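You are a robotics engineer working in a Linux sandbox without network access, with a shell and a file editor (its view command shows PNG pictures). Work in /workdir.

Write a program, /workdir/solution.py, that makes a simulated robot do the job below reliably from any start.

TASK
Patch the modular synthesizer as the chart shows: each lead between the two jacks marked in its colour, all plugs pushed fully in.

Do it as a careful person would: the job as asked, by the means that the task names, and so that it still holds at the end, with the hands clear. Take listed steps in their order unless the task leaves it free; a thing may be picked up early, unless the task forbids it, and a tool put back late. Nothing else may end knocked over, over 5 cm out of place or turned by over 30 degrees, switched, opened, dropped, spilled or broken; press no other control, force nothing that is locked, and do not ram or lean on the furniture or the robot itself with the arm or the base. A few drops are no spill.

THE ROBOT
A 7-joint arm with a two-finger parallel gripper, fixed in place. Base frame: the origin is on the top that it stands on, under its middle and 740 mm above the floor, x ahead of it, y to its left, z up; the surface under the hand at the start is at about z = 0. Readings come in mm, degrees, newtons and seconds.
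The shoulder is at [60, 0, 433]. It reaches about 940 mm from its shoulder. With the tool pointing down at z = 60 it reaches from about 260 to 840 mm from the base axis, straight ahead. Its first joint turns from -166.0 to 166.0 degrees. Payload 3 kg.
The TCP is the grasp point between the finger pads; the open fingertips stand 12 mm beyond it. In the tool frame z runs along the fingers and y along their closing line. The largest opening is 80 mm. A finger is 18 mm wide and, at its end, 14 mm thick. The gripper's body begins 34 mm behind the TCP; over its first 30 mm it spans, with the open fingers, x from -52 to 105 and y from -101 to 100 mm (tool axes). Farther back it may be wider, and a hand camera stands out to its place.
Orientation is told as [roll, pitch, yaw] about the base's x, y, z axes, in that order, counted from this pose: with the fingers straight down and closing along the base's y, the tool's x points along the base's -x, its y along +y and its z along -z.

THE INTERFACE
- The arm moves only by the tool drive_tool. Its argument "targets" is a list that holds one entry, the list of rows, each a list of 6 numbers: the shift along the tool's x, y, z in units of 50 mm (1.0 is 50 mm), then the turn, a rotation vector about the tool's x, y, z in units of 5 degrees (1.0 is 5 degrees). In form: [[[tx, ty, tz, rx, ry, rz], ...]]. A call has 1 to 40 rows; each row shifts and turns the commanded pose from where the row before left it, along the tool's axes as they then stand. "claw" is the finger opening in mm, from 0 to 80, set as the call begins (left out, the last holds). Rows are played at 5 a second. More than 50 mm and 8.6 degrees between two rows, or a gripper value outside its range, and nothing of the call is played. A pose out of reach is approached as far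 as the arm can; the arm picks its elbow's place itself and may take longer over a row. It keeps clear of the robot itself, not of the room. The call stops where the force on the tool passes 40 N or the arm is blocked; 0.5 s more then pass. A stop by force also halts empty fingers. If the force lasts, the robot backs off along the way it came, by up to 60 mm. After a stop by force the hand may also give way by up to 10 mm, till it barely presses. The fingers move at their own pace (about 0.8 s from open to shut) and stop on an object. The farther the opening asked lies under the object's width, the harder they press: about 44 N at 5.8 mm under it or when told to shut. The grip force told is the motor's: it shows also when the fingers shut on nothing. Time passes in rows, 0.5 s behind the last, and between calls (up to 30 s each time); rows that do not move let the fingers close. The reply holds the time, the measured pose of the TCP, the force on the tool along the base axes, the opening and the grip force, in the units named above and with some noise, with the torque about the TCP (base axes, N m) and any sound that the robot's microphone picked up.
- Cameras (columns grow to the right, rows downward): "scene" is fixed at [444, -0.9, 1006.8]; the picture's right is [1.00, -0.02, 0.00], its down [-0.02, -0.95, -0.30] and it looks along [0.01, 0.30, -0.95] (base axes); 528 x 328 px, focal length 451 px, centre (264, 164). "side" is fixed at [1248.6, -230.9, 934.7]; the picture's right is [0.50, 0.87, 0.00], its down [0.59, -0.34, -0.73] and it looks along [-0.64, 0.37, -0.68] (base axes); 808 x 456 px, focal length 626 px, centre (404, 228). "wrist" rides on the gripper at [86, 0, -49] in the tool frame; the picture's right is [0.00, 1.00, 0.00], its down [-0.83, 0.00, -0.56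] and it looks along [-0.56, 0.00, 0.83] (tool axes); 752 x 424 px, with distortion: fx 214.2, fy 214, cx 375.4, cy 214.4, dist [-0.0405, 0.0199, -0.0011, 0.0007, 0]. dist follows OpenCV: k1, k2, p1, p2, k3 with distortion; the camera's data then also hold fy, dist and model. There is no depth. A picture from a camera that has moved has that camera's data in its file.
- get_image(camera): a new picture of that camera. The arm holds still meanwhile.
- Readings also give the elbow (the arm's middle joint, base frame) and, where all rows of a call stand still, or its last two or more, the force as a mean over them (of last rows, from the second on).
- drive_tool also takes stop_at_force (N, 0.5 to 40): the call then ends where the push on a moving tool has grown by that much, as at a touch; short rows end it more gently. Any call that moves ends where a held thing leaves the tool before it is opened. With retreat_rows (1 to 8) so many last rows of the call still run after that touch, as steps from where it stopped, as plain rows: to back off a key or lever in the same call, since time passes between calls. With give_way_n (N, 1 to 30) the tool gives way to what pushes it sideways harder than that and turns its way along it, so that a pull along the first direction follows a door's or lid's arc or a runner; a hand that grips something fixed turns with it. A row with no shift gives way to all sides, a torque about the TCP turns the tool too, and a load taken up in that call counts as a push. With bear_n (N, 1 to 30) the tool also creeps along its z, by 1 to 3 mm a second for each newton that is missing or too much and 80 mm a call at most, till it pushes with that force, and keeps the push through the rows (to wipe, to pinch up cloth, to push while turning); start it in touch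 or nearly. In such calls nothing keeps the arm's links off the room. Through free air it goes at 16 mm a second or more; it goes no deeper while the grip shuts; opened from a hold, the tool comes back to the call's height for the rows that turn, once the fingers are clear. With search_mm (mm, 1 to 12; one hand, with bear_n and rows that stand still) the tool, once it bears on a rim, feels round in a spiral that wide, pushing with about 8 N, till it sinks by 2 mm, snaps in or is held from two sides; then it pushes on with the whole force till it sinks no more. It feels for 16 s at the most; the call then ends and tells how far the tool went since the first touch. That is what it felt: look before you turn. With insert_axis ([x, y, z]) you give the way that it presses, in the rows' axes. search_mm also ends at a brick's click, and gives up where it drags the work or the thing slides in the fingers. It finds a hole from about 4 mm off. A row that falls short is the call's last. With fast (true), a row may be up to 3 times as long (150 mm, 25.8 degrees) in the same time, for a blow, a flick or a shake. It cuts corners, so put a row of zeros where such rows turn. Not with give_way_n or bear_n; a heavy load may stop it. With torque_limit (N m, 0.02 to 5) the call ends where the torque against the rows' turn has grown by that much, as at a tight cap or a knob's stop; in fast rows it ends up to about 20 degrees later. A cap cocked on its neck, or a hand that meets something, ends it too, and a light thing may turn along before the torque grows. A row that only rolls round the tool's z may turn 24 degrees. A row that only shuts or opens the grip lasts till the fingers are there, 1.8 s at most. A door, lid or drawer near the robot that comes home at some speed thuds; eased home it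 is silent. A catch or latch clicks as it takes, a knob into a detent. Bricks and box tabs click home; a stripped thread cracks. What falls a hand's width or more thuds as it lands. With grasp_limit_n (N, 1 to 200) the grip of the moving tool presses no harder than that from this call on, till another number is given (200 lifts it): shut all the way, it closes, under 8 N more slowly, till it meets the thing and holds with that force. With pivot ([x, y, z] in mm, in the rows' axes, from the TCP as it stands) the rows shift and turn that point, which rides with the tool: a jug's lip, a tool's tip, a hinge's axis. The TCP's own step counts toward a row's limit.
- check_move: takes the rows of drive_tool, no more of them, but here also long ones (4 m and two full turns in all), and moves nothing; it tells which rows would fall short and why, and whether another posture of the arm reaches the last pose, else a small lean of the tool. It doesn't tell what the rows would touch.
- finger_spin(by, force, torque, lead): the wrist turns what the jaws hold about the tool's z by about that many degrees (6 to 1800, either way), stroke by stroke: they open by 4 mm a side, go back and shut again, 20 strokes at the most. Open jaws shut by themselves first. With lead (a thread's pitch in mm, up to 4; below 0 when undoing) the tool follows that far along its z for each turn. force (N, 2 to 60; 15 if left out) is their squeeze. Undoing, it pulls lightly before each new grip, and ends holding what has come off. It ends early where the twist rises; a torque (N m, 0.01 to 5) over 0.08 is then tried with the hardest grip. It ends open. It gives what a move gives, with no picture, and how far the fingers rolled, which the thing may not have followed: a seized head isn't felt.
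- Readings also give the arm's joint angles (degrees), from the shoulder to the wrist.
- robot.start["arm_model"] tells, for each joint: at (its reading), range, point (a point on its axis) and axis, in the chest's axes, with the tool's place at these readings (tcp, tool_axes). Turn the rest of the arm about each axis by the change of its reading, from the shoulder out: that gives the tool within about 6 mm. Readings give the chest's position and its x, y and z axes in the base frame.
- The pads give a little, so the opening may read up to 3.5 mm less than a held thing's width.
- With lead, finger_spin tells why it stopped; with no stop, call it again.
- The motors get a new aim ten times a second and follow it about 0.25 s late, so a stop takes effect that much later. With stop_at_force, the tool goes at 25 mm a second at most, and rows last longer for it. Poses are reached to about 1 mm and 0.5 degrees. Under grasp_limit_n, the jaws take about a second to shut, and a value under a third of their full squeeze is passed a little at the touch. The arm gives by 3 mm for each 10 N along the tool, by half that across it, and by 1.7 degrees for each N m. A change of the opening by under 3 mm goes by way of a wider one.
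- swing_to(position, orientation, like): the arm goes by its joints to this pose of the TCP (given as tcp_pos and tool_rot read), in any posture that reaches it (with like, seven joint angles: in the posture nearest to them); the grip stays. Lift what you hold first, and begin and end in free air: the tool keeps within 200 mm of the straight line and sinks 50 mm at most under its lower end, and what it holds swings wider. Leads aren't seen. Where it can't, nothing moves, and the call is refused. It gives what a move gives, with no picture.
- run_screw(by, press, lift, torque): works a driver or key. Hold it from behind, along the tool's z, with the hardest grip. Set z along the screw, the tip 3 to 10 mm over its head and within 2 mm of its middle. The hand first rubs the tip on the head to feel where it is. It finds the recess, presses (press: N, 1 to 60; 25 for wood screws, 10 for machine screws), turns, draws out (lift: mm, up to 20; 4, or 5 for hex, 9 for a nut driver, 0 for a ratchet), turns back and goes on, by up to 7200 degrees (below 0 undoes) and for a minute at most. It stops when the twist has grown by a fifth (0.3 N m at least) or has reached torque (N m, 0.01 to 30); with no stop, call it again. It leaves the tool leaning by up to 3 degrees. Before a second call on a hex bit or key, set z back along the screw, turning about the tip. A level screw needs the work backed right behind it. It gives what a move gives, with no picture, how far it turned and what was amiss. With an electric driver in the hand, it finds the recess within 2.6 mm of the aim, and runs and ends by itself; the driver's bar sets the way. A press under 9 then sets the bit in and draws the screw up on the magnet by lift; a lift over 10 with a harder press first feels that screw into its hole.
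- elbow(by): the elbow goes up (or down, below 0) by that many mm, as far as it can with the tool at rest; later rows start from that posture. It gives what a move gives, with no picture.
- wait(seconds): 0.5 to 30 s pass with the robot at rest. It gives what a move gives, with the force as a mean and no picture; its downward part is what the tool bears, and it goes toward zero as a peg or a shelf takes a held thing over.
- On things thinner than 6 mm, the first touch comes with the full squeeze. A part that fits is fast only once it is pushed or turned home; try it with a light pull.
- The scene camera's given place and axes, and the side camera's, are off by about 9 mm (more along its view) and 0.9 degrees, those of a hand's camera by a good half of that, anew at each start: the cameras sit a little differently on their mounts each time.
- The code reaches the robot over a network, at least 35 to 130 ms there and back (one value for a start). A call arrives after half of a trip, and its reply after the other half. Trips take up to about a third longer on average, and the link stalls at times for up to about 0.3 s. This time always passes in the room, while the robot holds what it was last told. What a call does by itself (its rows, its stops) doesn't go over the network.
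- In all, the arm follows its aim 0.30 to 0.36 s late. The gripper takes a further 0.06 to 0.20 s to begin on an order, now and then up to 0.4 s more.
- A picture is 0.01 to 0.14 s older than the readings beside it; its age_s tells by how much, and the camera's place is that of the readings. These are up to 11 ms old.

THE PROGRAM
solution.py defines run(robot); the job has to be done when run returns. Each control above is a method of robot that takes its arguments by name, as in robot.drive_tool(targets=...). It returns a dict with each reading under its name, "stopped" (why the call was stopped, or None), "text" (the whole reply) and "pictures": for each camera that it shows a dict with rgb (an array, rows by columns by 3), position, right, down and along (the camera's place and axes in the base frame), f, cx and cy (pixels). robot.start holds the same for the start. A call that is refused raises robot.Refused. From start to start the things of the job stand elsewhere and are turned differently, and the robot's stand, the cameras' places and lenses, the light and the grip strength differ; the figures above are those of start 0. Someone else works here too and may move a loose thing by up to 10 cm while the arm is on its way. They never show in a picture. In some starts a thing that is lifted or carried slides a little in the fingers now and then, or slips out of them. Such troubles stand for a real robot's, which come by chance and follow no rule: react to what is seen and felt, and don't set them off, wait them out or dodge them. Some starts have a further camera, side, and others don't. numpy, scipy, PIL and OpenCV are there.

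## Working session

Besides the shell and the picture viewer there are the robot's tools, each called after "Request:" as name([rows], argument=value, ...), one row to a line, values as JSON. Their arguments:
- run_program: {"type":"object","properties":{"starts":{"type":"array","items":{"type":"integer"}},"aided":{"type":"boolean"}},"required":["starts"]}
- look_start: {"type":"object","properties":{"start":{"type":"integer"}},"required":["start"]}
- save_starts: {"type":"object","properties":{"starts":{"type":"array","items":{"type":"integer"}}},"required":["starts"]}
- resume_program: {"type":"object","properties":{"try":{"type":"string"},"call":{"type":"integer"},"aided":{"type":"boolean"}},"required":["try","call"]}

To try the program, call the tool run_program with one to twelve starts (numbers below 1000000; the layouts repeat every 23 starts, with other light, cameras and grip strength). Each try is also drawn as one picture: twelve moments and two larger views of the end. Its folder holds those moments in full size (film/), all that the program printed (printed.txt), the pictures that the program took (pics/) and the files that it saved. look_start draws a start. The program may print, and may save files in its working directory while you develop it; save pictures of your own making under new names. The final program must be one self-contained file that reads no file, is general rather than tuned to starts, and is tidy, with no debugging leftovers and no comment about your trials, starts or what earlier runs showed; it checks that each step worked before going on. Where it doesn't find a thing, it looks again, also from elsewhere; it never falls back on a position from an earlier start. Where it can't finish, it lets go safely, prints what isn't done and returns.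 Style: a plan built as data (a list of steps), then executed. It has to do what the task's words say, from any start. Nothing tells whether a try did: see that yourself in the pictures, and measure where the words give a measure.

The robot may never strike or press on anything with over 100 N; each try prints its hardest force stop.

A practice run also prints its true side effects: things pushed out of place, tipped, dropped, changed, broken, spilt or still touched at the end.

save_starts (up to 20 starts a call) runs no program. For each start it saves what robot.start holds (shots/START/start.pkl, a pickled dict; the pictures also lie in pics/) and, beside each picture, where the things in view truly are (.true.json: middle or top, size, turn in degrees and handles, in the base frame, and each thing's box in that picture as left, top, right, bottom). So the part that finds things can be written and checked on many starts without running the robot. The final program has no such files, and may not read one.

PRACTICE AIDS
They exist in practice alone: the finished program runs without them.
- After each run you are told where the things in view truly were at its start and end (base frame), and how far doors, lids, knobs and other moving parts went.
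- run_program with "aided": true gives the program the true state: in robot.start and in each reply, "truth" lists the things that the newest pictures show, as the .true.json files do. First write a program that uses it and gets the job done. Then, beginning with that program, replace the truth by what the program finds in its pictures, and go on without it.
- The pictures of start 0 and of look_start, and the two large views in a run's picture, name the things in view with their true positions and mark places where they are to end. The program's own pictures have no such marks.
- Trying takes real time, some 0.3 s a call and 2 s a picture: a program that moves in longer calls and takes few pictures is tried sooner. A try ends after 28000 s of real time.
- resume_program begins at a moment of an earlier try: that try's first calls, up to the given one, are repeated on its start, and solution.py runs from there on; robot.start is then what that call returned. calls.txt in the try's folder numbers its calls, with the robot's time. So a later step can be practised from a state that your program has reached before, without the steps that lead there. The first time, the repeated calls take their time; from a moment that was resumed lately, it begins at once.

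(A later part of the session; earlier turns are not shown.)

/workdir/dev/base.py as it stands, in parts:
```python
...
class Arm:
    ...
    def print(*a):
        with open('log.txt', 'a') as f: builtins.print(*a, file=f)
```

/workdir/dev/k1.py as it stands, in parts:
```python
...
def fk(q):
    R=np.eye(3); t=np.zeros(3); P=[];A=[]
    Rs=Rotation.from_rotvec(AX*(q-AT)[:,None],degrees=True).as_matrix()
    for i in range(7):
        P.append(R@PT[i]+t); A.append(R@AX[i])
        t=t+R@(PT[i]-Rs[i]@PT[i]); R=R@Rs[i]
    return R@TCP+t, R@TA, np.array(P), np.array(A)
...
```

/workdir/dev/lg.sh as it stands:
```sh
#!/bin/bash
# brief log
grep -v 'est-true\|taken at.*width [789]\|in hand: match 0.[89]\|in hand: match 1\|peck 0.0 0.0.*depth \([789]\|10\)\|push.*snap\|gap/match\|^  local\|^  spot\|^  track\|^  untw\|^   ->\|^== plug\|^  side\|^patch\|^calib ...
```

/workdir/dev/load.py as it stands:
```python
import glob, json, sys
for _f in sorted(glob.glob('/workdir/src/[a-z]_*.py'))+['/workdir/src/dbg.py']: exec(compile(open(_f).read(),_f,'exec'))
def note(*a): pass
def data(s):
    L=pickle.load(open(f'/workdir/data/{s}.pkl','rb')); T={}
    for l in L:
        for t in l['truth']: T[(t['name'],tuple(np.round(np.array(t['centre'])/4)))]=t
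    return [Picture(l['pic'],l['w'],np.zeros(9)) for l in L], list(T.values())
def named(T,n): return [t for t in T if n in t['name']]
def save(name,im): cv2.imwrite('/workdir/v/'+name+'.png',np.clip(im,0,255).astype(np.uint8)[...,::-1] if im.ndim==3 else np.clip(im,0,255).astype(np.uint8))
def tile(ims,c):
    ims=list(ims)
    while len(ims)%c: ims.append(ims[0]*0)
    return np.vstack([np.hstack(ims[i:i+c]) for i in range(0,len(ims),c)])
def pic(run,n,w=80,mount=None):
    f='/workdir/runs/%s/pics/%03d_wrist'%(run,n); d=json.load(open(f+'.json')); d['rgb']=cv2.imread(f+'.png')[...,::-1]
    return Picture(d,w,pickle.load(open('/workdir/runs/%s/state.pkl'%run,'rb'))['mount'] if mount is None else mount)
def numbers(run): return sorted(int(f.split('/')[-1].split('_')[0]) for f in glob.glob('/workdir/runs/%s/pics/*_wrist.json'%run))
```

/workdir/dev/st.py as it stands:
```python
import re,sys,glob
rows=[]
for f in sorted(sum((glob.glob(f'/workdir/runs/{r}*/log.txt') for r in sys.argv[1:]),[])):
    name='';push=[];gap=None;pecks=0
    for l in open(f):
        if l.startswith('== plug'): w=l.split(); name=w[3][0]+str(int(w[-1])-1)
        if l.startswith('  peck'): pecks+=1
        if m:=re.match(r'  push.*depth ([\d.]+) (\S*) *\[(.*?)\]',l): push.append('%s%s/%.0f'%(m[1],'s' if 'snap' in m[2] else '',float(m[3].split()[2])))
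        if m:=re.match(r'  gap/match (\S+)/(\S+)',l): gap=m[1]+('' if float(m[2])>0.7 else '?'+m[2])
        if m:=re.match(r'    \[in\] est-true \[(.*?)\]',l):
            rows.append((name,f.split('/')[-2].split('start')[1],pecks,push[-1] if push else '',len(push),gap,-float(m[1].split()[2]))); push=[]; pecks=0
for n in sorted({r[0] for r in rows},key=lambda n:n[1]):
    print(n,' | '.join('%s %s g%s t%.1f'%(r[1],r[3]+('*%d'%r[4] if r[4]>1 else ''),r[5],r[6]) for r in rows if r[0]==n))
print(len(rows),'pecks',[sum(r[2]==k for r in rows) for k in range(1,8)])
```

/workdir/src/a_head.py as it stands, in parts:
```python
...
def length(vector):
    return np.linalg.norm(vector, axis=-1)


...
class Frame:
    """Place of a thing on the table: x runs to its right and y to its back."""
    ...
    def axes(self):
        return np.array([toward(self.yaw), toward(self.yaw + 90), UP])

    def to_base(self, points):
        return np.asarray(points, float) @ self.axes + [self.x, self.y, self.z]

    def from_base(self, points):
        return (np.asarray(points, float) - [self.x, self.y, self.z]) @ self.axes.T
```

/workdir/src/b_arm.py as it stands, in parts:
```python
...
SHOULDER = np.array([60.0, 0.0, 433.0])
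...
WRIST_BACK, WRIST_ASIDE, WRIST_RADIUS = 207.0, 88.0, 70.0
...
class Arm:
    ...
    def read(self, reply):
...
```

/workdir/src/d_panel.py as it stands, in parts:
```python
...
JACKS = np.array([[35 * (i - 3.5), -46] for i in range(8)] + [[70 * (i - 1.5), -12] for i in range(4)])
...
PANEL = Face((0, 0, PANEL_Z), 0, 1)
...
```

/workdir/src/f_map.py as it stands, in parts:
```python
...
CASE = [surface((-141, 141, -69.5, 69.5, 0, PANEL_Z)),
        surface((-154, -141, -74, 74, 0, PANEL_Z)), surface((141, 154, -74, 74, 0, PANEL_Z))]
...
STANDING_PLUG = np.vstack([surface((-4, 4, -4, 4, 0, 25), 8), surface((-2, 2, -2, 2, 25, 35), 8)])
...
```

View /workdir/v/a.png

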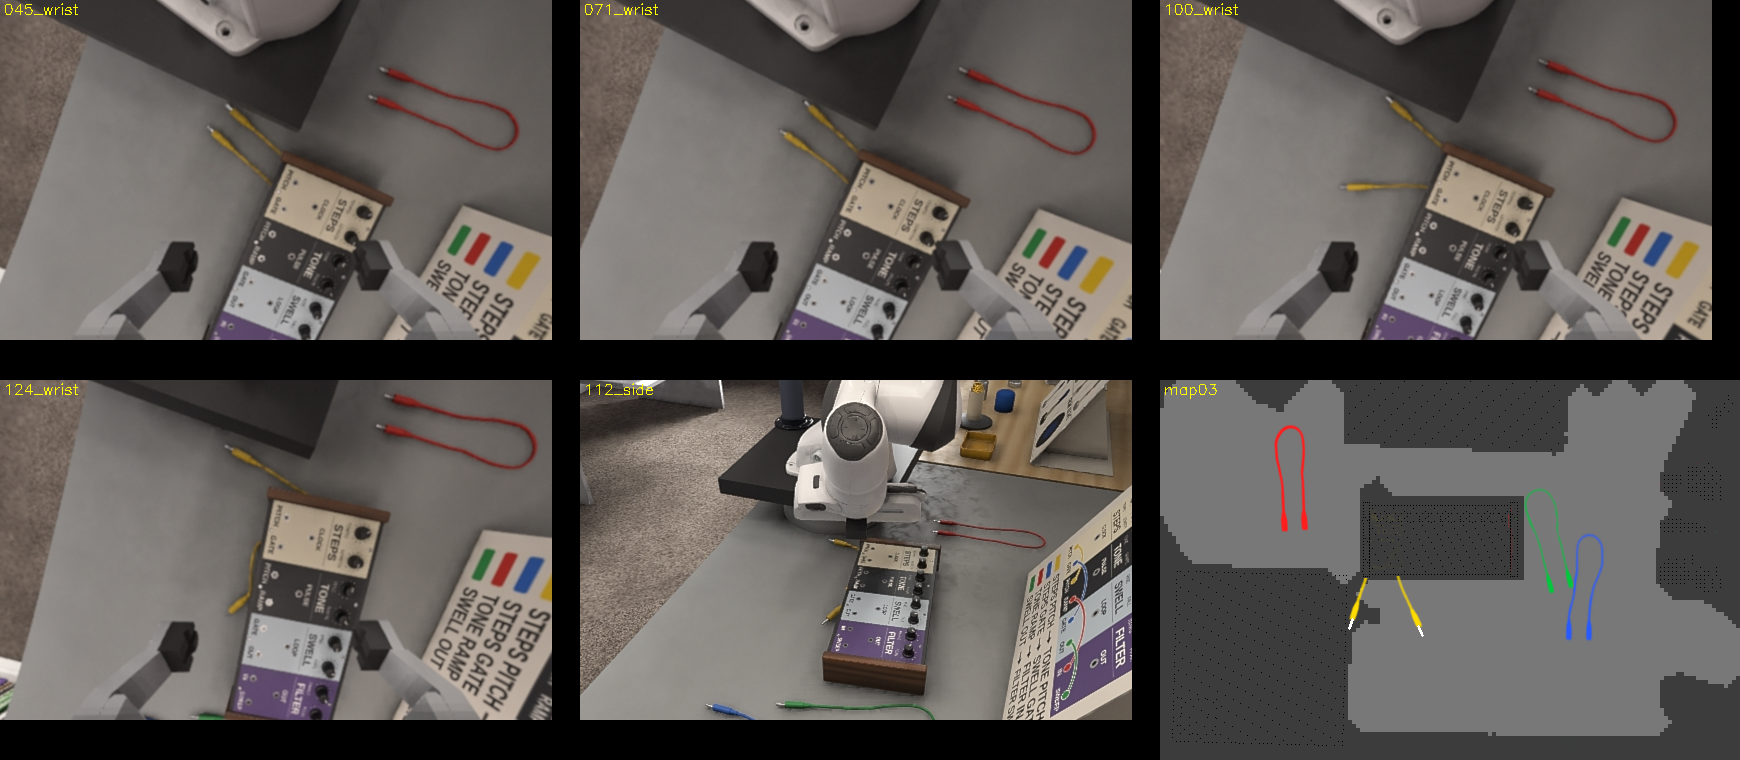

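```bash
cd /workdir && for s in 16 8 7; do echo "#### $s"; dev/lg.sh 021_start$s 110 | grep -v "open \[\|SWING\|^order"; done; python3 dev/st.py 021 | tail -12
```

```text
#### 16
 grasp yellow plug [ -97 -150 5.] turn 180 tilt 46
 TROUBLE the arm fell short of a pose t=67 c46
 grasp yellow plug [ -98 -150 4.] turn 180 tilt 46
 TROUBLE the arm fell short of a pose t=89 c62
 grasp yellow plug [ -93 -157 5.] turn 180 tilt 46
 pull at [-147 -91 0.] from z 93,130 55 past 73
 synth moved [-9.3 -4.3 4.3] 0.92
 grasp green plug [ 116 -197 5.] turn 0 tilt 0
 pull at [159 -90 -0.] from z 116,161 0 past 67
 leaning skew 9 44.0
 leaning skew 9 40.0
 leaning skew -9 44.0
 leaning skew -9 44.0
 peck 0.0 0.0 [ 0.2 -0 -0.6] depth 0.2 [0.3 0.1 2.3]
 peck -1.8 0.0 [ 0 0.2 -0.3] depth 7.5 [1.2 0.7 4.5]
 grasp yellow plug [ -52 -170 9.] turn 0 tilt 18
 leaning skew -9 44.0
 leaning skew -9 44.0
 leaning skew 9 40.0
 leaning skew 9 40.0
 grasp blue plug [ 37 -163 11.] turn 0 tilt 0
 UNPLUG 3
 heard pop call 475
 TROUBLE the plug cannot be picked up as it lies t=870 c513
 grasp red plug [ -21 -215 9.] turn 0 tilt 0
 FORCE STOP 530 stopped in row 7: the force on the tool passed its limit at 40 N (the readings are from af {'s
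INSPECT {0: [1.0,1.0,1.0,0.8],1: [1.8,1.3,1.3,1.0],2: [0.5,0.2,0.2,0.1],3: [0.3,0.4,0.5,0.8],4: [1.3,-0.8,3.0,
 PRESS AGAIN 4 2.1539851115654187
END [0,1,2,3,4,5,6,7] t=1010 c607 cpu 37
#### 8
 grasp yellow plug [-101 -172 6.] turn 0 tilt 0
 pull at [-100 -92 -0.] from z 91,262 0 past 0
 TROUBLE the arm fell short of a pose t=75 c49
 TROUBLE in let_go the arm fell short of a pose
 no way False [332.9 186 94.1] 262 -1 [509.8 142.4 266.4] 198 28 
 grasp yellow cord [-190 -86 0.] turn 0 tilt 0
 taken at [ 0.5 -0.1 0.2] z 12.5 width 2.7
 pull at [-173 -50 -0.] from z 91,228 35 past 88
 synth moved [ 4.7 -37.7 14.6] 0.68
 grasp blue plug [ 258 -137 5.] turn 0 tilt 0
 pull at [173 29 0.] from z 187,302 -0 past 0
 grasp green plug [238 -13 6.] turn 200 tilt 35
 pull at [158 89 0.] from z 129,133 35 past 73
 peck 0.0 0.0 [-0.5 0.4 0.2] depth 2.6 [-0.2 -1 0.4]
 peck -1.8 0.0 [ 0.4 0.1 -1.2] depth 0.9 [0.9 0.5 1.9]
 peck 1.8 0.0 [-0.4 -0.6 0.1] depth 1.8 [0.4 0.4 0.6]
 peck 3.6 0.0 [ 0.5 -0 0.7] depth 0.9 [-0.3 0.6 1.5]
 peck -3.6 0.0 [-0.3 0.3 0.6] depth 0.7 [-0.4 0.8 0.5]
 peck -0.9 1.4 [-0.3 -0.1 -0.3] depth 1.1 [ 0.1 -1.1 1.1]
 peck 0.9 1.4 [-0.2 0.3 -0.2] depth 8.4 [-3.6 -2 3.8]
 grasp green plug [250 73 5.] turn 0 tilt 0
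 leaning skew 9 44.0
 taken at [ 2.4 -1.6 14.6] z 29.7 width 0.3
 TROUBLE the fingers missed the lead t=495 c269
 grasp green plug [302 54 4.] turn 0 tilt 0
 leaning skew 9 40.0
 leaning skew 9 44.0
 push depth 11.5 [1.8 0.7 0.5] 
 push depth 11.6 [ 1.8 -1 1.5] 
 comb ((26,0),(0,-9),(-20,0)) 0.4742310174883466
 peck 0.0 0.0 [ 0.1 -0.3 0.3] depth 5.9 [1 2 3.5]
 leaning skew -27 44.0
 leaning skew -18 40.0
 grasp yellow plug [-105 -122 10.] turn 0 tilt 35
 peck 0.0 0.0 [ 0 0.5 -0.8] depth 0.6 [0.9 0 1.9]
 peck -1.8 0.0 [ 0.5 -0.6 -0.5] depth 0.5 [-0.1 -1.4 0.6]
 peck 1.8 0.0 [-0.2 0.5 -0.6] depth 7.7 [0 0.2 3.6]
 grasp blue plug [ 275 -268 9.] turn 0 tilt 0
 peck 0.0 0.0 [ 0.3 -0.4 -0.1] depth 0.5 [ 0.4 -0.8 1.1]
 peck -1.8 0.0 [-0.3 -0.2 -0.1] depth 0.4 [ 0.9 -0.7 0.4]
 peck 1.8 0.0 [ 0.2 0 -0.3] depth 7.4 [-2 -3.2 3.6]
 peck 0.0 0.0 [-0.2 -1 -0.5] depth 1.8 [ 0 -0.4 0.4]
 peck -1.8 0.0 [0 0 0.6] depth 0.4 [-0.8 -0.2 1.4]
 peck 1.8 0.0 [-0.2 0.1 0.4] depth 7.8 [1.4 0 2.9]
 grasp red plug [ 130 -149 9.] turn 0 tilt 0
 peck 0.0 0.0 [-0.1 -0.4 0.5] depth 1.1 [-0.4 -1.4 1.7]
 peck -1.8 0.0 [ 0.3 -0.3 0.8] depth 0.9 [0.6 0.9 1.7]
 peck 1.8 0.0 [ 0.4 -0.3 0.8] depth 7.5 [-0.2 -3.9 2.2]
INSPECT {0: [2.1,2.0,2.1,2.8],1: [10.9,2.7,1.7,1.8],2: [0.9,0.7,1.6,0.6],3: [1.0,0.4,1.2,0.3],4: [2.5,1.2,1.1,
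 PRESS AGAIN 0 2.091471304102715
 taken at [ 0.3 -0.1 0.3] z 75.0 width 10.4
 PRESS AGAIN 1 2.263408994797274
END [0,1,2,3,4,5,6,7] t=1229 c721 cpu 36
#### 7
 grasp green plug [ 78 -166 4.] turn 0 tilt 0
 pull at [ 65 -91 0.] from z 89,232 0 past 0
 leaning skew 9 44.0
 no way False [336.6 -49.9 106.4] 228 -47 [ 211.4 -294.1 216.4] 117 28 
 grasp blue plug [ -31 -173 10.] turn 0 tilt 0
 grasp red plug [-326 -4 6.] turn -20 tilt 35
 leaning skew -9 40.0
 leaning skew -9 40.0
 leaning skew -9 44.0
 leaning skew -9 44.0
 peck 0.0 0.0 [-0.4 -0.3 0 ] depth 6.2 [2.4 0.1 3.4]
 grasp yellow plug [-185 -119 4.] turn 160 tilt -12
 no way False [350.8 126.4 299.7] 49 0 [350.8 126.4 580 ] 49 0 
 TROUBLE there is no clear way to a pose t=608 c382
 TROUBLE in let_go the arm fell short of a pose
 leaning skew 9 44.0
 leaning skew 9 44.0
 TROUBLE the arm fell short of a pose t=708 c436
 no way False [336.9 2 114.7] 228 -46 [ 306.1 -198.3 300 ] 228 0 
 TROUBLE in let_go there is no clear way to a pose
 grasp yellow plug [ -9 -183 7.] turn 0 tilt 0
 pull at [ 18 -92 0.] from z 95,210 -0 past 0
 grasp yellow plug [ 4 -149 6.] turn 20 tilt 0
 taut 58.80690670915387 [ 0 0.7 -0.5]
INSPECT {0: [1.3,0.9,1.2,1.1],1: [2.2,1.8,2.0,1.7],2: [-0.0,0.1,0.9,0.6],3: [0.6,0.7,1.0,0.9],4: [2.3,4.5,3.1,
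 PRESS AGAIN 1 1.8898670207500459
 PRESS AGAIN 4 3.1886107377757327
END [0,1,2,3,4,5,6,7] t=1007 c627 cpu 33
y0 10 16.3s/15 g-0.1 t-0.1 | 16 13.9s/17 g0.5 t0.4 | 18 14.6s/-0 g0.4 t0.3 | 20 15.3s/19 g0.6 t0.3 | 21 14.5s/1 g0.6 t0.7 | 7 14.2s/1 g1.4 t1.3 | 8 14.3s/0 g1.5 t1.0
b1 10 15.5s/18 g0.7 t0.2 | 16 14.1s/2 g1.0 t0.3 | 18 15.1s/1 g1.1 t0.3 | 20 14.4s/1 g3.5 t0.4 | 21 14.4s/1 g0.5 t0.4 | 7 14.2s/1 g0.9 t0.9 | 8 14.4s/1 g1.5 t0.6
y2 10 15.5s/19*5 g-10.2?0.67 t-0.3 | 16 14.9s/2 g0.4 t0.1 | 18 15.0s/2 g0.6 t0.6 | 20 14.2s/20*5 g0.4 t0.4 | 21 14.4s/1 g0.1 t0.8 | 7 14.5s/2 g0.8 t0.8 | 8 14.1s/2 g0.2 t0.4
r3 10 16.6s/15 g0.2 t0.4 | 16 14.7s/1 g-0.1 t-0.0 | 18 14.5s/2*3 g0.2 t0.5 | 20 13.8s/20 g0.1 t0.2 | 21 14.9s/2 g-0.3 t0.7 | 7 14.1s/2 g0.0 t0.4 | 8 14.0s/2 g0.2 t0.3
b4 10 16.5s/17 g0.9 t0.6 | 16 13.9s/1 g-10.7 t0.1 | 18 14.2s/1 g0.7 t0.7 | 20 15.1s/1 g0.3 t0.2 | 21 14.2s/2 g0.6 t1.1 | 7 15.2s/0 g-0.1 t0.3 | 8 15.1s/18 g0.5 t0.5
g5 10 15.6s/17 g1.1 t1.0 | 11 14.6s/1 g0.8 t0.7 | 16 14.9s/1 g0.2 t0.1 | 18 14.2s/1 g1.3 t1.1 | 20 14.7s/-1 g0.8 t0.3 | 21 14.0s/2 g0.7 t1.1 | 7 15.4s/1 g0.2 t0.1 | 8 14.7s/1 g0.2 t0.2
r6 10 16.7s/15 g1.4 t1.3 | 16 15.1s/1 g-0.1 t0.1 | 16 14.9s/2 g0.6 t-0.0 | 18 14.1s/1*3 g-0.5 t1.2 | 20 14.9s/2*3 g1.0 t0.4 | 21 14.5s/17 g1.4 t1.4 | 7 15.7s/0 g0.3 t-0.1 | 8 14.6s/2 g1.2 t0.2
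g7 10 16.8s/16 g1.4 t1.3 | 11 14.8s/2 g0.6 t0.2 | 16 15.6s/0 g0.8 t-0.1 | 18 14.2s/1 g2.1 t1.5 | 20 14.3s/1 g0.8 t0.6 | 21 14.2s/18 g-2.3 t1.2 | 7 15.3s/1 g-0.2 t-0.4 | 8 14.8s/0*3 g1.5 t0.2
59 pecks [37, 3, 13, 3, 0, 0, 1]
```

```bash
cd /workdir && cat src/f_map.py src/i_eyes.py
```

```text
# ---------------------------------------------------------------- the table and what is on it

def surface(box, spacing=6):
    """Points on the top and the sides of a box."""
    ticks = [np.linspace(low, high, int((high - low) / spacing) + 2) for low, high in np.reshape(box, (3, 2))]
    points = np.stack(np.meshgrid(*ticks), -1).reshape(-1, 3)
    return points[np.isin(points[:, 0], box[:2]) | np.isin(points[:, 1], box[2:4]) | (points[:, 2] == box[5])]


CASE = [surface((-141, 141, -69.5, 69.5, 0, PANEL_Z)),
        surface((-154, -141, -74, 74, 0, PANEL_Z)), surface((141, 154, -74, 74, 0, PANEL_Z))]
KNOBS = surface((-131, 131, 37, 53, PANEL_Z, 68))
STAND = surface((-195, 145, -120, 220, 70, 100), 8)         # the plate that the robot is bolted to
POST = surface((-180, -110, 135, 205, 100, 700), 20)
STANDING_PLUG = np.vstack([surface((-4, 4, -4, 4, 0, 25), 8), surface((-2, 2, -2, 2, 25, 35), 8)])
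BOARD = np.array([[x, -98 + 0.577 * z, z] for x in np.linspace(-210, 210, 36) for z in np.linspace(0, 265, 26)])


class TableMap:
    """The table from above, a cell to the millimetre, with the share of each cell that each lead covers."""
    LOW, HIGH = np.array([-560, -440]), np.array([600, 320])

    def __init__(self, frame):
        self.frame = frame
        columns, rows = np.meshgrid(*(np.arange(size) for size in self.HIGH - self.LOW))
        self.points = self.point_of(np.dstack([rows, columns]))
        self.cover = np.zeros(rows.shape + (len(COLOURS),), np.float32)
        self.inland = np.zeros(rows.shape)
        self.clutter = np.zeros((0, 3))

    def point_of(self, cells):
        return self.frame.to_base(np.insert(cells[..., ::-1] + self.LOW, 2, 0, axis=-1))

    def at(self, layer, points):
        cells = self.frame.from_base(points)[..., 1::-1] - self.LOW[::-1]
        return ndimage.map_coordinates(layer, np.moveaxis(np.atleast_2d(cells), -1, 0), order=1)

    def add_leads(self, pictures, synth, solids):
        """Draws the leads anew wherever the pictures show the table or the panel; broad patches are no leads."""
        on_synth = (abs(synth.from_base(self.points)[..., :2]) < (152, 68)).all(2)
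        points = self.points + np.where(on_synth, PANEL_Z + 3.5, 3.5)[..., None] * UP
        total, weights = np.zeros_like(self.cover), np.zeros(on_synth.shape, np.float32)
        for picture in pictures:
            beside_solids = cv2.erode(picture.outside(solids), np.ones((3, 3)))
            values, shows = picture.sample(np.dstack([picture.cover, beside_solids]), points)
            sight = picture.eye - points
            weight = (200 * sight[..., 2] / length(sight) ** 2) ** 6 * shows * (on_synth | (values[..., -1] > 0.9))
            total += weight[..., None] * values[..., :-1]
            weights += weight
        seen = weights > 3e-4
        cover = total / np.maximum(weights, 3e-4)[..., None]
        broad = cv2.dilate(cv2.erode(cv2.GaussianBlur(cover, None, 2), np.ones((25, 25))), np.ones((41, 41)))
        self.cover[seen] = (cover * (cover > 2.2 * broad))[seen]

    def expect(self, colour, track):
        """Draws a lead along the track where it has been put, until pictures show better."""
        layer = np.zeros(self.inland.shape, np.float32)
        cv2.polylines(layer, [(self.frame.from_base(track)[:, :2] - self.LOW).astype(np.int32)], False, 1, 4)
        self.cover[..., colour] = layer

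    def add_clutter(self, pictures, solids):
        """Finds how far the table goes, and the room that other things on it take up."""
        voxels = self.points[::8, ::8, None] + np.arange(4, 170, 12)[:, None] * UP
        views, solid, plain = np.zeros((3,) + voxels.shape[:3])
        for picture in pictures:
            thick = cv2.morphologyEx(picture.saturation, cv2.MORPH_OPEN, np.ones((11, 11)))
            beside_solids = cv2.erode(picture.outside(solids), np.ones((9, 9)))
            values, shows = picture.sample(np.dstack([thick, beside_solids]), voxels)
            shows &= values[..., 1] > 0.9
            views += shows
            solid += shows & (values[..., 0] > 0.18)
            plain += shows & (values[..., 0] < 0.11)
        grey = plain[..., 0] > 0.8 * np.maximum(views[..., 0], 2)
        labels, count = ndimage.label(ndimage.binary_opening(grey, iterations=3))
        if not count:
            raise Trouble("the table is not to be seen")
        table = ndimage.binary_fill_holes(labels == 1 + np.bincount(labels.ravel())[1:].argmax())
        self.inland = 8 * np.kron(ndimage.distance_transform_edt(np.pad(table, 1))[1:-1, 1:-1], np.ones((8, 8)))
        behind_edge = table.astype(np.uint8)
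        behind_edge[len(table) // 2:] = 1
        cv2.fillConvexPoly(behind_edge, cv2.convexHull(cv2.findNonZero(behind_edge)), 1)
        taken = np.cumprod((views > 0) & (solid == views), 2) * cv2.erode(behind_edge, np.ones((7, 7)))[..., None] > 0
        self.clutter = voxels[taken & ndimage.binary_opening(taken[..., 1], np.ones((3, 3)))[..., None]] + 8 * UP

    def lead(self, colour):
        """Points that a lead covers."""
        layer = self.cover[..., colour]
        labels, count = ndimage.label(layer > 0.3, np.ones((3, 3)))
        return self.point_of(np.argwhere(np.bincount(labels[layer > 0.58], minlength=count + 1)[labels] > 20))

    def plugs(self, colour):
        """Rough places of the plugs of one colour, the likeliest first."""
        layer = self.cover[..., colour]
        thick = np.argwhere(cv2.GaussianBlur(layer, None, 3)[::2, ::2] > 0.6) * 2
        if not len(thick):
            return []
        middles = self.point_of(thick[::len(thick) // 1000 + 1])
        ways = np.array([toward(heading) for heading in range(0, 360, 8)])

        def mean(along, across):
            spots = [step * ways + side * np.cross(UP, ways) for step in along for side in across]
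            return self.at(layer, middles[:, None, None] + np.array(spots)).mean(1)

        scores = (mean((-9, -4, 1, 6, 10), (-3.2, 0, 3.2)) - 0.7 * mean((15, 18, 22), (-3, 0, 3))
                  - 0.7 * mean((-9, 0, 9), (-7.5, 7.5)) + 0.3 * mean((-16, -20, -24), (0,))
                  - 0.3 * mean((-20, -24), (-5, 5)))
        plugs = []
        while scores.max() > 0.7 and len(plugs) < 5:
            middle, way = np.unravel_index(scores.argmax(), scores.shape)
            plugs.append(Plug(middles[middle] + ways[way] * BODY_LENGTH / 2, ways[way]))
            apart = middles - middles[middle]
            scores[(abs(apart @ ways[way]) < 25) & (length(np.cross(apart, ways[way])) < 8)] = 0
        return plugs

    def cord(self, colour, spacing=12):
        """Places where one cord runs alone and fairly straight, each with its heading."""
        points = self.lead(colour)
        places = []
        for point in points[np.unique(points // spacing, axis=0, return_index=True)[1]]:
            point = points[length(points - point) < 8].mean(0)
            spread, axes = np.linalg.eigh(np.cov(points[length(points - point) < 13, :2].T, bias=True))
            if spread[0] < 5.5 and spread[1] > 42:
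                places.append((point, heading_of(axes[:, 1])))
        return places

    def overlap(self, upper, lower):
        """How much of the one lead lies across a break in the other."""
        points = self.lead(upper)
        ways = np.array([toward(heading) for heading in range(0, 180, 10)])
        around = points[:, None, None] + np.multiply.outer([-12, -8, 8, 12], ways)
        return int((self.at(self.cover[..., lower], around).min(1).max(1, initial=0) > 0.4).sum())

    def along_lead(self, colour, start):
        """Points of a lead, and how far along the cord each is from `start`."""
        points = np.vstack([level(start), np.unique(np.rint(self.lead(colour) / 3), axis=0) * 3])
        tree = cKDTree(points)
        return points, dijkstra(tree.sparse_distance_matrix(tree, 17), indices=0)


# ---------------------------------------------------------------- looking

class Eyes:
    """Takes pictures with the wrist camera, and notes on the bench what they show."""

    def __init__(self, hand):
        self.hand, self.bench = hand, hand.bench
        self.mount = np.zeros(9)
        self.pictures = []          # the latest pictures of the table

    def snap(self):
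        reply = self.hand.robot.get_image(camera="wrist")
        keep(self, reply)  #D
        return Picture(reply["pictures"]["wrist"], self.hand.opening, self.mount)

    def look(self, views):
        """Pictures from those views that can be reached; each is the camera's place, a heading and a tilt."""
        pictures = []
        for eye, heading, tilt in views:
            pose = aimed(eye, heading, tilt, CAMERA_IN_TOOL).eased()
            try:
                self.hand.travel(self.bench.raised_clear(pose, 80, 25).eased(), 80, 170)
            except Trouble as trouble:  #D
                note('  view skipped', eye, trouble); continue  #D
            except Trouble:
                continue
            pictures.append(self.snap())
        if not pictures:
            raise Trouble("no view can be reached")
        return pictures

    def look_at(self, frame, views):
        """Pictures from views that are given in a thing's own frame."""
        return self.look([(frame.to_base(eye), frame.yaw + heading, tilt) for eye, heading, tilt in views])

    def look_down(self, eyes):
        """Takes new pictures of the table. Returns whether they show the synthesizer."""
        self.pictures = self.look([(eye, azimuth(eye) + 180, 28) for eye in eyes])
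        return self.follow_synth(self.pictures, 3.5)

    def find_synth(self):
        """Looks round from high up until the synthesizer shows."""
        hand, bench = self.hand, self.bench
        hand.follow(curve(hand.pose, Pose(level(hand.pose.at, 400), hand.pose.heading, 0).eased()))
        for angle in sorted((25, -40), key=lambda angle: abs(angle - azimuth(hand.pose.at))) + [0, -75, 60, 100, -110]:
            hand.follow(curve(hand.pose, aimed(level(SHOULDER, 400) + 400 * toward(angle), angle + 180, 20)), rest=1)
            synth = locate_face(PANEL, [self.snap()], (12, 6))
            if synth:
                bench.synth, bench.table = synth, TableMap(synth)
                bench.update()
                return
        raise Trouble("the synthesizer is not to be seen")

    def find_chart(self):
        for aside in (0, 120, -120):
            self.pictures = self.look_at(self.bench.synth, [((aside, -110, 340), -90, -28)])
            self.bench.chart = locate_face(DRAWING, self.pictures, (12, 6))
            if self.bench.chart:
                self.bench.update()
                return
        raise Trouble("the chart is not to be seen")

    def calibrate(self):
        """Measures the panel and the camera's mount together, from views all round."""
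        bench = self.bench
        for height in (210, 250, 230):
            pictures = self.look_at(bench.synth, [((0, -150, height), -90, -10), ((20, -40, height), -5, 30),
                                                  ((0, -40, height + 100), -100, 25), ((-20, -40, height), -185, 30)])
            synth, mount = fit_face(PANEL, bench.synth, pictures, self.mount, (14, 8, 4, 2))
            note('calibrate', synth and np.array([synth.x, synth.y, synth.yaw]), mount, '%.2f' % SHARE[0])  #D
            if synth:
                bench.synth, self.mount = synth, mount
                bench.update()
                return
            self.find_synth()
        raise Trouble("the panel could not be measured")

    def read_chart(self):
        """Notes which jacks bear a dot of which colour in the chart's drawing."""
        bench, picture = self.bench, self.pictures[0]
        dots = JACKS[:, None] + np.array(list(product((-2, 0, 2), repeat=2)))
        for aside in (80, -80, 0):
            picture.correct(self.mount)
            bench.chart = locate_face(DRAWING, [picture]) or bench.chart
            bench.update()
            cover, shows = picture.sample(picture.cover, DRAWING.to_base(bench.chart, dots))
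            marks = (cover * shows[..., None]).mean(1) > 0.5
            if (marks.sum(0) == 2).all():
                bench.patch = {colour: np.flatnonzero(marked).tolist() for colour, marked in enumerate(marks.T)}
                note('patch', bench.patch)  #D
                return
            picture, = self.look_at(bench.chart, [((aside, -310, 320), -90, -25)])
        raise Trouble("the chart could not be read")

    def follow_synth(self, pictures, tolerance):
        """Notes where the synthesizer is if it has moved by over the tolerance; False if the pictures don't tell."""
        bench = self.bench
        synth = fit_face(PANEL, bench.synth, pictures, reaches=(6, 2))[0] or locate_face(PANEL, pictures)
        if synth and length(PANEL.to_base(synth, JACKS) - PANEL.to_base(bench.synth, JACKS)).max() > tolerance:
            note('  synth moved', np.array([synth.x - bench.synth.x, synth.y - bench.synth.y, synth.yaw - bench.synth.yaw]), '%.2f' % SHARE[0])  #D
            bench.synth = synth
            bench.update()
        return synth is not None

    def check_synth(self):
        """Looks whether the synthesizer has been moved."""
        for eye in ((30, -130, 350), (130, -60, 420), (-80, -60, 420)):
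            if self.look_down([self.bench.synth.to_base(eye)]):
                return
        raise Trouble("the synthesizer is not to be seen")

    def jacks_in(self, picture):
        """Where the jacks are for the arm in its present posture, or None if the picture doesn't tell."""
        synth = self.follow_synth([picture], 3) and fit_face(PANEL, self.bench.synth, [picture], None, (6, 2, 2), 3)[0]
        note('  local' if synth else '  NO local', synth and PANEL.to_base(synth, JACKS[3]) - self.bench.jack(3), '%.2f' % SHARE[0])  #D
        return PANEL.to_base(synth, JACKS) if synth else None

    def survey(self):
        """Maps the whole table anew."""
        bench = self.bench
        self.look_down(bench.synth.to_base([(-240, -110, 330), (-230, 60, 370), (230, 60, 370), (300, -150, 330),
                                            (0, -210, 330)]))
        bench.table = TableMap(bench.synth)
        bench.table.add_leads(self.pictures, bench.synth, bench.solids)
        bench.table.add_clutter(self.pictures, bench.solids)
        bench.update()

    @staticmethod
    def measure_plug(pictures, colour, guess):
        plug, match = fit_plug(pictures, colour, guess, np.diag([3, 3, 1.5]), [10 * UP, 6 * toward(guess.heading + 90)])
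        return plug if match > 0.79 else None

    def loose_plugs(self, colour):
        """The lead's loose plugs that the latest pictures show."""
        bench, plugs = self.bench, []
        anchor = bench.anchor(colour)
        for rough in sorted(bench.table.plugs(colour), key=lambda plug: bench.floor(plug.behind(12))):
            floor = bench.floor(rough.behind(12))
            guess = Plug(level(rough.shoulder, floor + BODY_RADIUS), rough.way)
            pictures = [picture for picture in self.pictures if bench.shows(picture, guess.behind([2, 22]))]
            pictures.sort(key=lambda picture: length(picture.eye - guess.shoulder))
            plug = pictures and self.measure_plug(pictures[:2], colour, guess)
            if plug and not (floor and anchor is not None and length(plug.behind(12) - bench.jack(anchor)) < 60):
                plugs.append(plug)
        return plugs[:len(bench.open_jacks(colour))]

    def find_plugs(self, colour, near):
        """The lead's loose plugs: looks near a place first, and over the whole table if that fails."""
        bench = self.bench
        if near is not None:
            self.look_down([level(near, 300) + aside * toward(azimuth(near) + 90) for aside in (-55, 55)])
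            bench.table.cover[..., colour] = 0
            bench.table.add_leads(self.pictures, bench.synth, bench.solids)
            plugs = self.loose_plugs(colour)
            if plugs and not bench.floor(plugs[0].behind(12)):
                return plugs
        note('  full survey')  #D
        self.survey()
        return self.loose_plugs(colour)

    def close_look(self, colour, grasp):
        """The plug as two near pictures show it."""
        pictures = []
        for aside in (40, -40):
            pose = grasp.pose.shifted(75 * UP + aside * grasp.pose.axes[:, 1]).eased(230, 700)
            self.hand.travel(self.bench.raised_clear(pose, 50, 10), 50, 0 if pictures else 150)
            pictures.append(self.snap())
        plug = self.measure_plug(pictures, colour, grasp.plug)
        if plug is None:
            raise Trouble("the plug is no longer where it was")
        compare(self, colour, plug, 'close')  #D
        return plug

    def plug_in_hand(self, picture, colour, held):
        """How the plug sits in the fingers now, in tool axes."""
        pose = self.hand.pose
        guess, across = held.in_base(pose), pose.axes[:, 1]
        plug, match = fit_plug([picture], colour, guess, [4 * guess.way, 0.3 * across], [0.5 * np.cross(guess.way, across)])
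        note('  in hand: match %.2f' % match, 'tip moved', (plug.behind(-15) - guess.behind(-15)) @ np.array([guess.way, across]).T, self.hand.opening)  #D
        compare(self, colour, plug, 'held')  #D
        if match < 0.6 or self.hand.opening < 5:
            raise Trouble("the plug has shifted in the fingers")
        return plug.in_tool(pose)

    @staticmethod
    def gap_at(picture, colour, place):
        """How far a plug stands off the jack at this place; NaN if the picture shows no plug there."""
        plug, match = fit_plug([picture], colour, Plug(place, -UP), [3 * UP, picture.axes[:, 0]], [])
        gap = plug.shoulder[2] - place[2]
        note('  gap/match %.1f/%.2f' % (gap, match))  #D
        return gap if match > 0.6 and gap > -2 else np.nan
```

```bash
cd /workdir && cat dev/k1.py | head -40; grep -h "TROUBLE the arm\|TROUBLE there\|no way" runs/021_*/log.txt | cut -c1-170; grep -A4 "untwist" runs/021_start7/log.txt | grep "untwist\|->\|SWING" | cut -c1-110
```

```text
exec(open('/workdir/dev/load.py').read())
st=pickle.load(open('/workdir/shots/0/start.pkl','rb')); M=st['arm_model']
AT=np.array(M['at']); RG=np.array(M['range']); PT=np.array(M['point'])+[0,0,433.1]; AX=np.array(M['axis']); TCP=np.array(M['tcp'])+[0,0,433.1]; TA=np.array(M['tool_axes']).T
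def fk(q):
    R=np.eye(3); t=np.zeros(3); P=[];A=[]
    Rs=Rotation.from_rotvec(AX*(q-AT)[:,None],degrees=True).as_matrix()
    for i in range(7):
        P.append(R@PT[i]+t); A.append(R@AX[i])
        t=t+R@(PT[i]-Rs[i]@PT[i]); R=R@Rs[i]
    return R@TCP+t, R@TA, np.array(P), np.array(A)
def jac(q):
    p,R,P,A=fk(q); return np.vstack([np.cross(A,p-P).T*np.pi/180,A.T*3]),p,R
def ik(q,pose,n=30):
    q=q.copy()
    for _ in range(n):
        J,p,R=jac(q); e=np.r_[pose.at-p,3*Rotation.from_matrix(pose.axes@R.T).as_rotvec(degrees=True)]
        if length(e)<0.05: return q
        d=J.T@np.linalg.solve(J@J.T+0.01*np.eye(6),e); q+=d*min(1,15/abs(d).max())
    return None
def manifold(q,pose,step=8,n=200):
    out=[q]; prev=None
    for i in range(n):
        v=np.linalg.svd(jac(q)[0])[2][-1]
        if prev is not None and v@prev<0: v=-v
        prev=v; q=ik(q+step*v,pose)
        if q is None: break
        out.append(q)
        if i>5 and abs(wrapped(q-out[0])).max()<step*0.6: break
    return np.array(out)
def margin(q):
    mid=RG.mean(1); q=mid+wrapped(q-mid)
    return np.minimum(q-RG[:,0],RG[:,1]-q)
if __name__=='__main__':
    b=Bench(Frame(440.6,350.3,-2.8))
    for j in (0,4,7):
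        pose=aimed(b.jack(j)+25*UP,b.front,-46)
        q=ik(np.array([-37.8,68,48.4,163,-6.4,-32.7,-93.6]),pose)
        print('jack',j)
        for q in manifold(q,pose)[::3]:
            if margin(q).min()>-8: print((RG.mean(1)+wrapped(q-RG.mean(1))).round(), 'margin %.0f'%margin(q).min(), 'elbow',fk(q)[2][3].round(),'wrist',fk(q)[2][4].round())
  TROUBLE the arm fell short of a pose [-91.7, 30.4, 1.8, 157.3, 61.5, 41.3, -8.8] t=67 call=46
  TROUBLE the arm fell short of a pose [-90.1, 30.9, 0.6, 156.9, 62.3, 41.7, -9.1] t=89 call=62
   no way False [321.4  60.7 111.4] 249 -46 [ 318.5 -141.4  216.4] 151 28 [-88.6, 62.6, 33.5, 152.5, -133.5, -4.5, 1.1]
   no way False [336.6 -49.9 106.4] 228 -47 [ 211.4 -294.1  216.4] 117 28 [-106.6, 62.1, 31.4, 151.2, -122.6, -7.3, -8.9]
   no way False [350.8 126.4 299.7] 49 0 [350.8 126.4 580. ] 49 0 [153.0, 46.9, -121.0, 165.4, 49.1, 55.6, 119.1]
  TROUBLE there is no clear way to a pose [153.0, 46.9, -121.0, 165.4, 49.1, 55.6, 119.1] t=608 call=382
  TROUBLE the arm fell short of a pose [-110.2, 72.8, 34.9, 150.8, -145.6, 4.1, 11.1] t=708 call=436
   no way False [336.9   2.  114.7] 228 -46 [ 306.1 -198.3  300. ] 228 0 [-110.3, 68.3, 37.5, 153.8, -142.5, 2.6, 12.0]
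  TROUBLE the arm fell short of a pose [-2.1, 13.7, 41.2, 137.9, 162.3, -32.2, -209.2] t=75 call=49
   no way False [332.9 186.   94.1] 262 -1 [509.8 142.4 266.4] 198 28 [18.5, 33.1, 26.9, 141.1, 119.4, -16.2, -161.5]
  untwist [ 437.9 -158.5  579.2] [102.5, 38.2, -140.3, 122.8, 23.3, 88.6, -96.9] 85.9
   -> [75.1, 58.2, -130.4, 120.3, 41.5, 102.1, -114.4] None 87.6
  SWING refused
  untwist [393.6 -53.9 157.9] [19.0, 9.3, -20.3, 159.8, 84.5, 14.7, -131.7] 269.1
   -> [-0.6, 8.3, 0.5, 163.0, 57.6, 6.7, -105.6] None 270.6
   -> [-32.8, 8.0, 18.4, 165.4, -18.6, 7.2, -44.0] None 273.3
  untwist [336.6 -49.9 106.4] [-106.6, 62.1, 31.4, 151.2, -122.6, -7.3, -8.9] 293.9
   -> [-107.8, 55.7, 44.1, 156.4, -115.4, 10.0, -4.0] None 295.4
   -> [-30.3, 22.6, -3.7, 166.1, -57.4, -19.8, -25.4] None 298.4
   -> [-15.3, 13.1, -2.6, 167.9, -28.6, -1.1, -37.2] None 300.1
  untwist [ 314.3 -144.4   92.6] [-37.8, 25.9, -8.1, 153.6, -101.1, -3.6, 9.0] 322.6
   -> [-33.1, 21.9, -12.2, 159.6, -77.0, -4.6, -14.5] None 324.2
   -> [-34.3, 17.2, -8.1, 164.6, -53.2, -2.9, -36.0] None 325.6
   -> [-33.8, 13.0, -2.8, 168.2, -25.8, -1.4, -57.8] None 327.2
  untwist [324.1 200.9 580.7] [-98.1, 49.4, 151.3, 132.9, -21.4, 92.3, 56.8] 418.5
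   -> [-62.7, 70.4, 139.6, 129.6, -40.7, 109.7, 80.6] None 420.4
  SWING refused
  untwist [ 471.8 -339.2  216.6] [-97.8, 67.3, 74.0, 102.4, -53.5, 93.6, 35.0] 447.9
   -> [-74.6, 27.9, 36.1, 119.0, -19.9, 54.0, 13.5] None 450.7
   -> [-38.7, 17.8, -0.7, 130.9, 0.2, 31.2, -0.4] None 452.6
  untwist [ 303.1 -216.1  215.9] [-137.7, -20.5, 99.7, 149.5, 23.3, 58.8, -18.6] 521.7
   -> [-105.9, -5.3, 65.9, 156.8, 7.1, 44.3, -5.2] None 524.5
   -> [-56.1, -6.3, 15.2, 163.2, 3.4, 32.4, -2.5] None 526.8
   -> [-64.0, -9.4, 25.9, 169.1, 12.4, 19.5, -8.4] None 528.1
  untwist [272.4 175.1 215.4] [-94.4, 5.9, 132.6, 159.4, -5.6, 52.8, 4.6] 578.0
   -> [-16.7, -13.1, 60.6, 162.4, 17.3, 44.3, -12.4] None 581.9
   -> [-3.8, -12.0, 47.9, 165.7, 17.3, 33.2, -11.9] None 583.2
   -> [16.5, -9.3, 26.5, 169.0, 11.8, 19.7, -7.7] None 584.7
  untwist [350.8 126.4 299.7] [153.0, 46.9, -121.0, 165.4, 49.1, 55.6, 119.1] 607.9
  SWING refused
  untwist [273.7 167.  217.4] [139.7, 33.1, -93.5, 157.8, 37.1, 63.5, -29.0] 643.4
   -> [90.9, -13.3, -57.3, 162.8, -16.5, 44.8, 12.9] None 646.6
   -> [59.8, -9.9, -24.0, 166.3, -7.7, 32.5, 6.0] None 648.4
   -> [15.0, -9.7, 26.6, 169.0, 12.3, 20.1, -7.7] None 650.8
  untwist [399.9 -27.3 157.9] [24.8, 9.9, -20.5, 159.1, 88.1, 13.5, -129.6] 690.0
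   -> [2.8, 8.8, 1.9, 162.6, 57.9, 5.8, -100.3] None 691.6
   -> [-29.3, 8.2, 19.4, 164.9, -18.9, 7.6, -38.9] None 694.3
  untwist [336.9   2.  114.7] [-110.3, 68.3, 37.5, 153.8, -142.5, 2.6, 12.0] 710.3
   -> [-106.6, 60.9, 44.8, 158.1, -135.3, 12.6, 16.1] None 711.6
   -> [-102.4, 54.5, 52.4, 161.0, -122.2, 22.1, 15.8] None 712.8
  SWING refused
  untwist [ 333.4 -204.4  217.5] [-119.9, 30.3, 79.2, 145.6, -32.1, 64.0, 26.4] 728.5
   -> [-64.8, -3.0, 28.4, 157.5, 2.8, 39.1, -1.7] None 732.0
   -> [-62.2, -7.5, 28.2, 166.5, 9.9, 20.6, -6.3] None 733.3
  untwist [ 411.1 -119.3  157.8] [-30.2, 25.2, -6.5, 137.1, -130.0, -22.9, 52.7] 977.6
   -> [-80.6, 19.6, 45.8, 159.7, -41.7, 6.1, -39.0] None 980.7
   -> [-51.9, 12.1, 28.1, 161.2, -7.9, 6.4, -60.7] None 982.4
   -> [-40.1, 10.9, 17.0, 159.6, -17.2, 10.5, -50.4] None 983.7
```

```bash
cd /workdir && cat > dev/k2.py <<'E'
exec(open('/workdir/dev/k1.py').read().split("if __name__")[0])
print(RG.T)
S=Frame(180,-342,-64)
def wr(at,along):
    flange = at - WRIST_BACK*along
    left = np.cross(along, SHOULDER - flange); left /= length(left)
    return flange + WRIST_ASIDE*np.cross(left, along), left
plugs=np.vstack([PANEL.to_base(S,JACKS[j])+STANDING_PLUG for j in (0,1,2,3,4,5,7)]+[S.to_base(p) for p in CASE])
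for q in ([-71.6, 61.1, -10.9, 113.9, 28.0, -28.1, -169.9],[-40.8, 75.1, -43.6, 124.5, 11.6, -18.8, -104.8],[-34.3, 69.9, -44.7, 132.3, 24.5, -7.1, -104.4],[-41.2, 73.0, -41.9, 131.0, 25.3, -11.8, -105.6]):
    p,R,P,A=fk(np.array(q)); w,l=wr(p,R[:,2])
    c=P[5]+((P[4]-P[5])@A[5])*A[5]; a=A[5]*np.sign(A[5]@l)
    print(S.from_base(p),'true',S.from_base(c),a@S.axes.T,'nominal',S.from_base(w),l@S.axes.T)
    for k in (0,50,65,80,100): print('   ',k,'%.0f %.0f'%(length(plugs-c-k*a).min(),length(plugs-w-k*l).min()),end='')
    print()
E
python3 dev/k2.py; grep -B6 "TROUBLE the arm" runs/021_start16/log.txt | head -8 | cut -c1-150; sed -n '40,47p' runs/021_start16/calls.txt | tr '\n' ';'
```

```text
[[-164.  -99. -164.    6. -164.  -33. -209.]
 [ 164.   99.  164.  174.  164.  179.  119.]]
[ 192.9 -238.8   35.1] true [  52.7 -102.1  145.6] [ 0.7  0.8 -0.1] nominal [  29.3 -151.   162.1] [ 0.1  0.9 -0.4]
    0 79 127    50 63 80    65 57 65    80 52 51    100 50 34
[ 110.2 -280.7   36. ] true [ -14.7 -144.4  164. ] [ 0.1  0.7 -0.7] nominal [ -14.3 -157.7  177.2] [-0.1  0.7 -0.7]
    0 122 141    50 73 92    65 58 78    80 44 63    100 27 45
[  54.7 -274.    62. ] true [ -26.6 -109.6  192.1] [ 0.3  0.7 -0.7] nominal [ -29.7 -132.5  215.1] [-0.1  0.7 -0.7]
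    0 121 153    50 75 105    65 63 91    80 51 77    100 39 60
[  22.7 -306.5   38.4] true [ -52.7 -137.7  166.5] [ 0.3  0.7 -0.7] nominal [ -56.9 -162.5  191.8] [-0.1  0.7 -0.7]
    0 119 154    50 73 105    65 59 90    80 45 76    100 26 56
yellow open [0, 2] [([-88, -162, 4], 36, -1), ([-120, -186, 3], 36, -2)] t=50 call=39 map01
  untwist [ 266.6 -126.7  216.3] [74.2, 59.0, -91.1, 160.2, 55.6, 80.3, -44.3] 50.4
   -> [76.1, 57.3, -92.6, 161.3, 61.0, 72.7, -44.7] None 52.7
   -> [-26.6, -10.6, -5.6, 168.3, -2.1, 31.5, 1.3] None 56.7
   -> [-54.5, -9.4, 26.5, 168.8, 13.0, 20.3, -9.1] None 58.6
  grasp yellow plug [ -97. -150.    5.] turn 180 tilt 46 litter 6
  TROUBLE the arm fell short of a pose [-91.7, 30.4, 1.8, 157.3, 61.5, 41.3, -8.8] t=67 call=46
yellow open [0, 2] [([-88, -162, 3], 37, -3), ([-120, -186, 3], 36, -3)] t=80 call=58 map02
40 52.7 s swing_to;41 56.7 s swing_to;42 58.6 s swing_to;43 58.9 s check_move;44 59.0 s check_move;45 64.3 s drive_tool;46 66.7 s drive_tool;47 66.8 s get_image;
```

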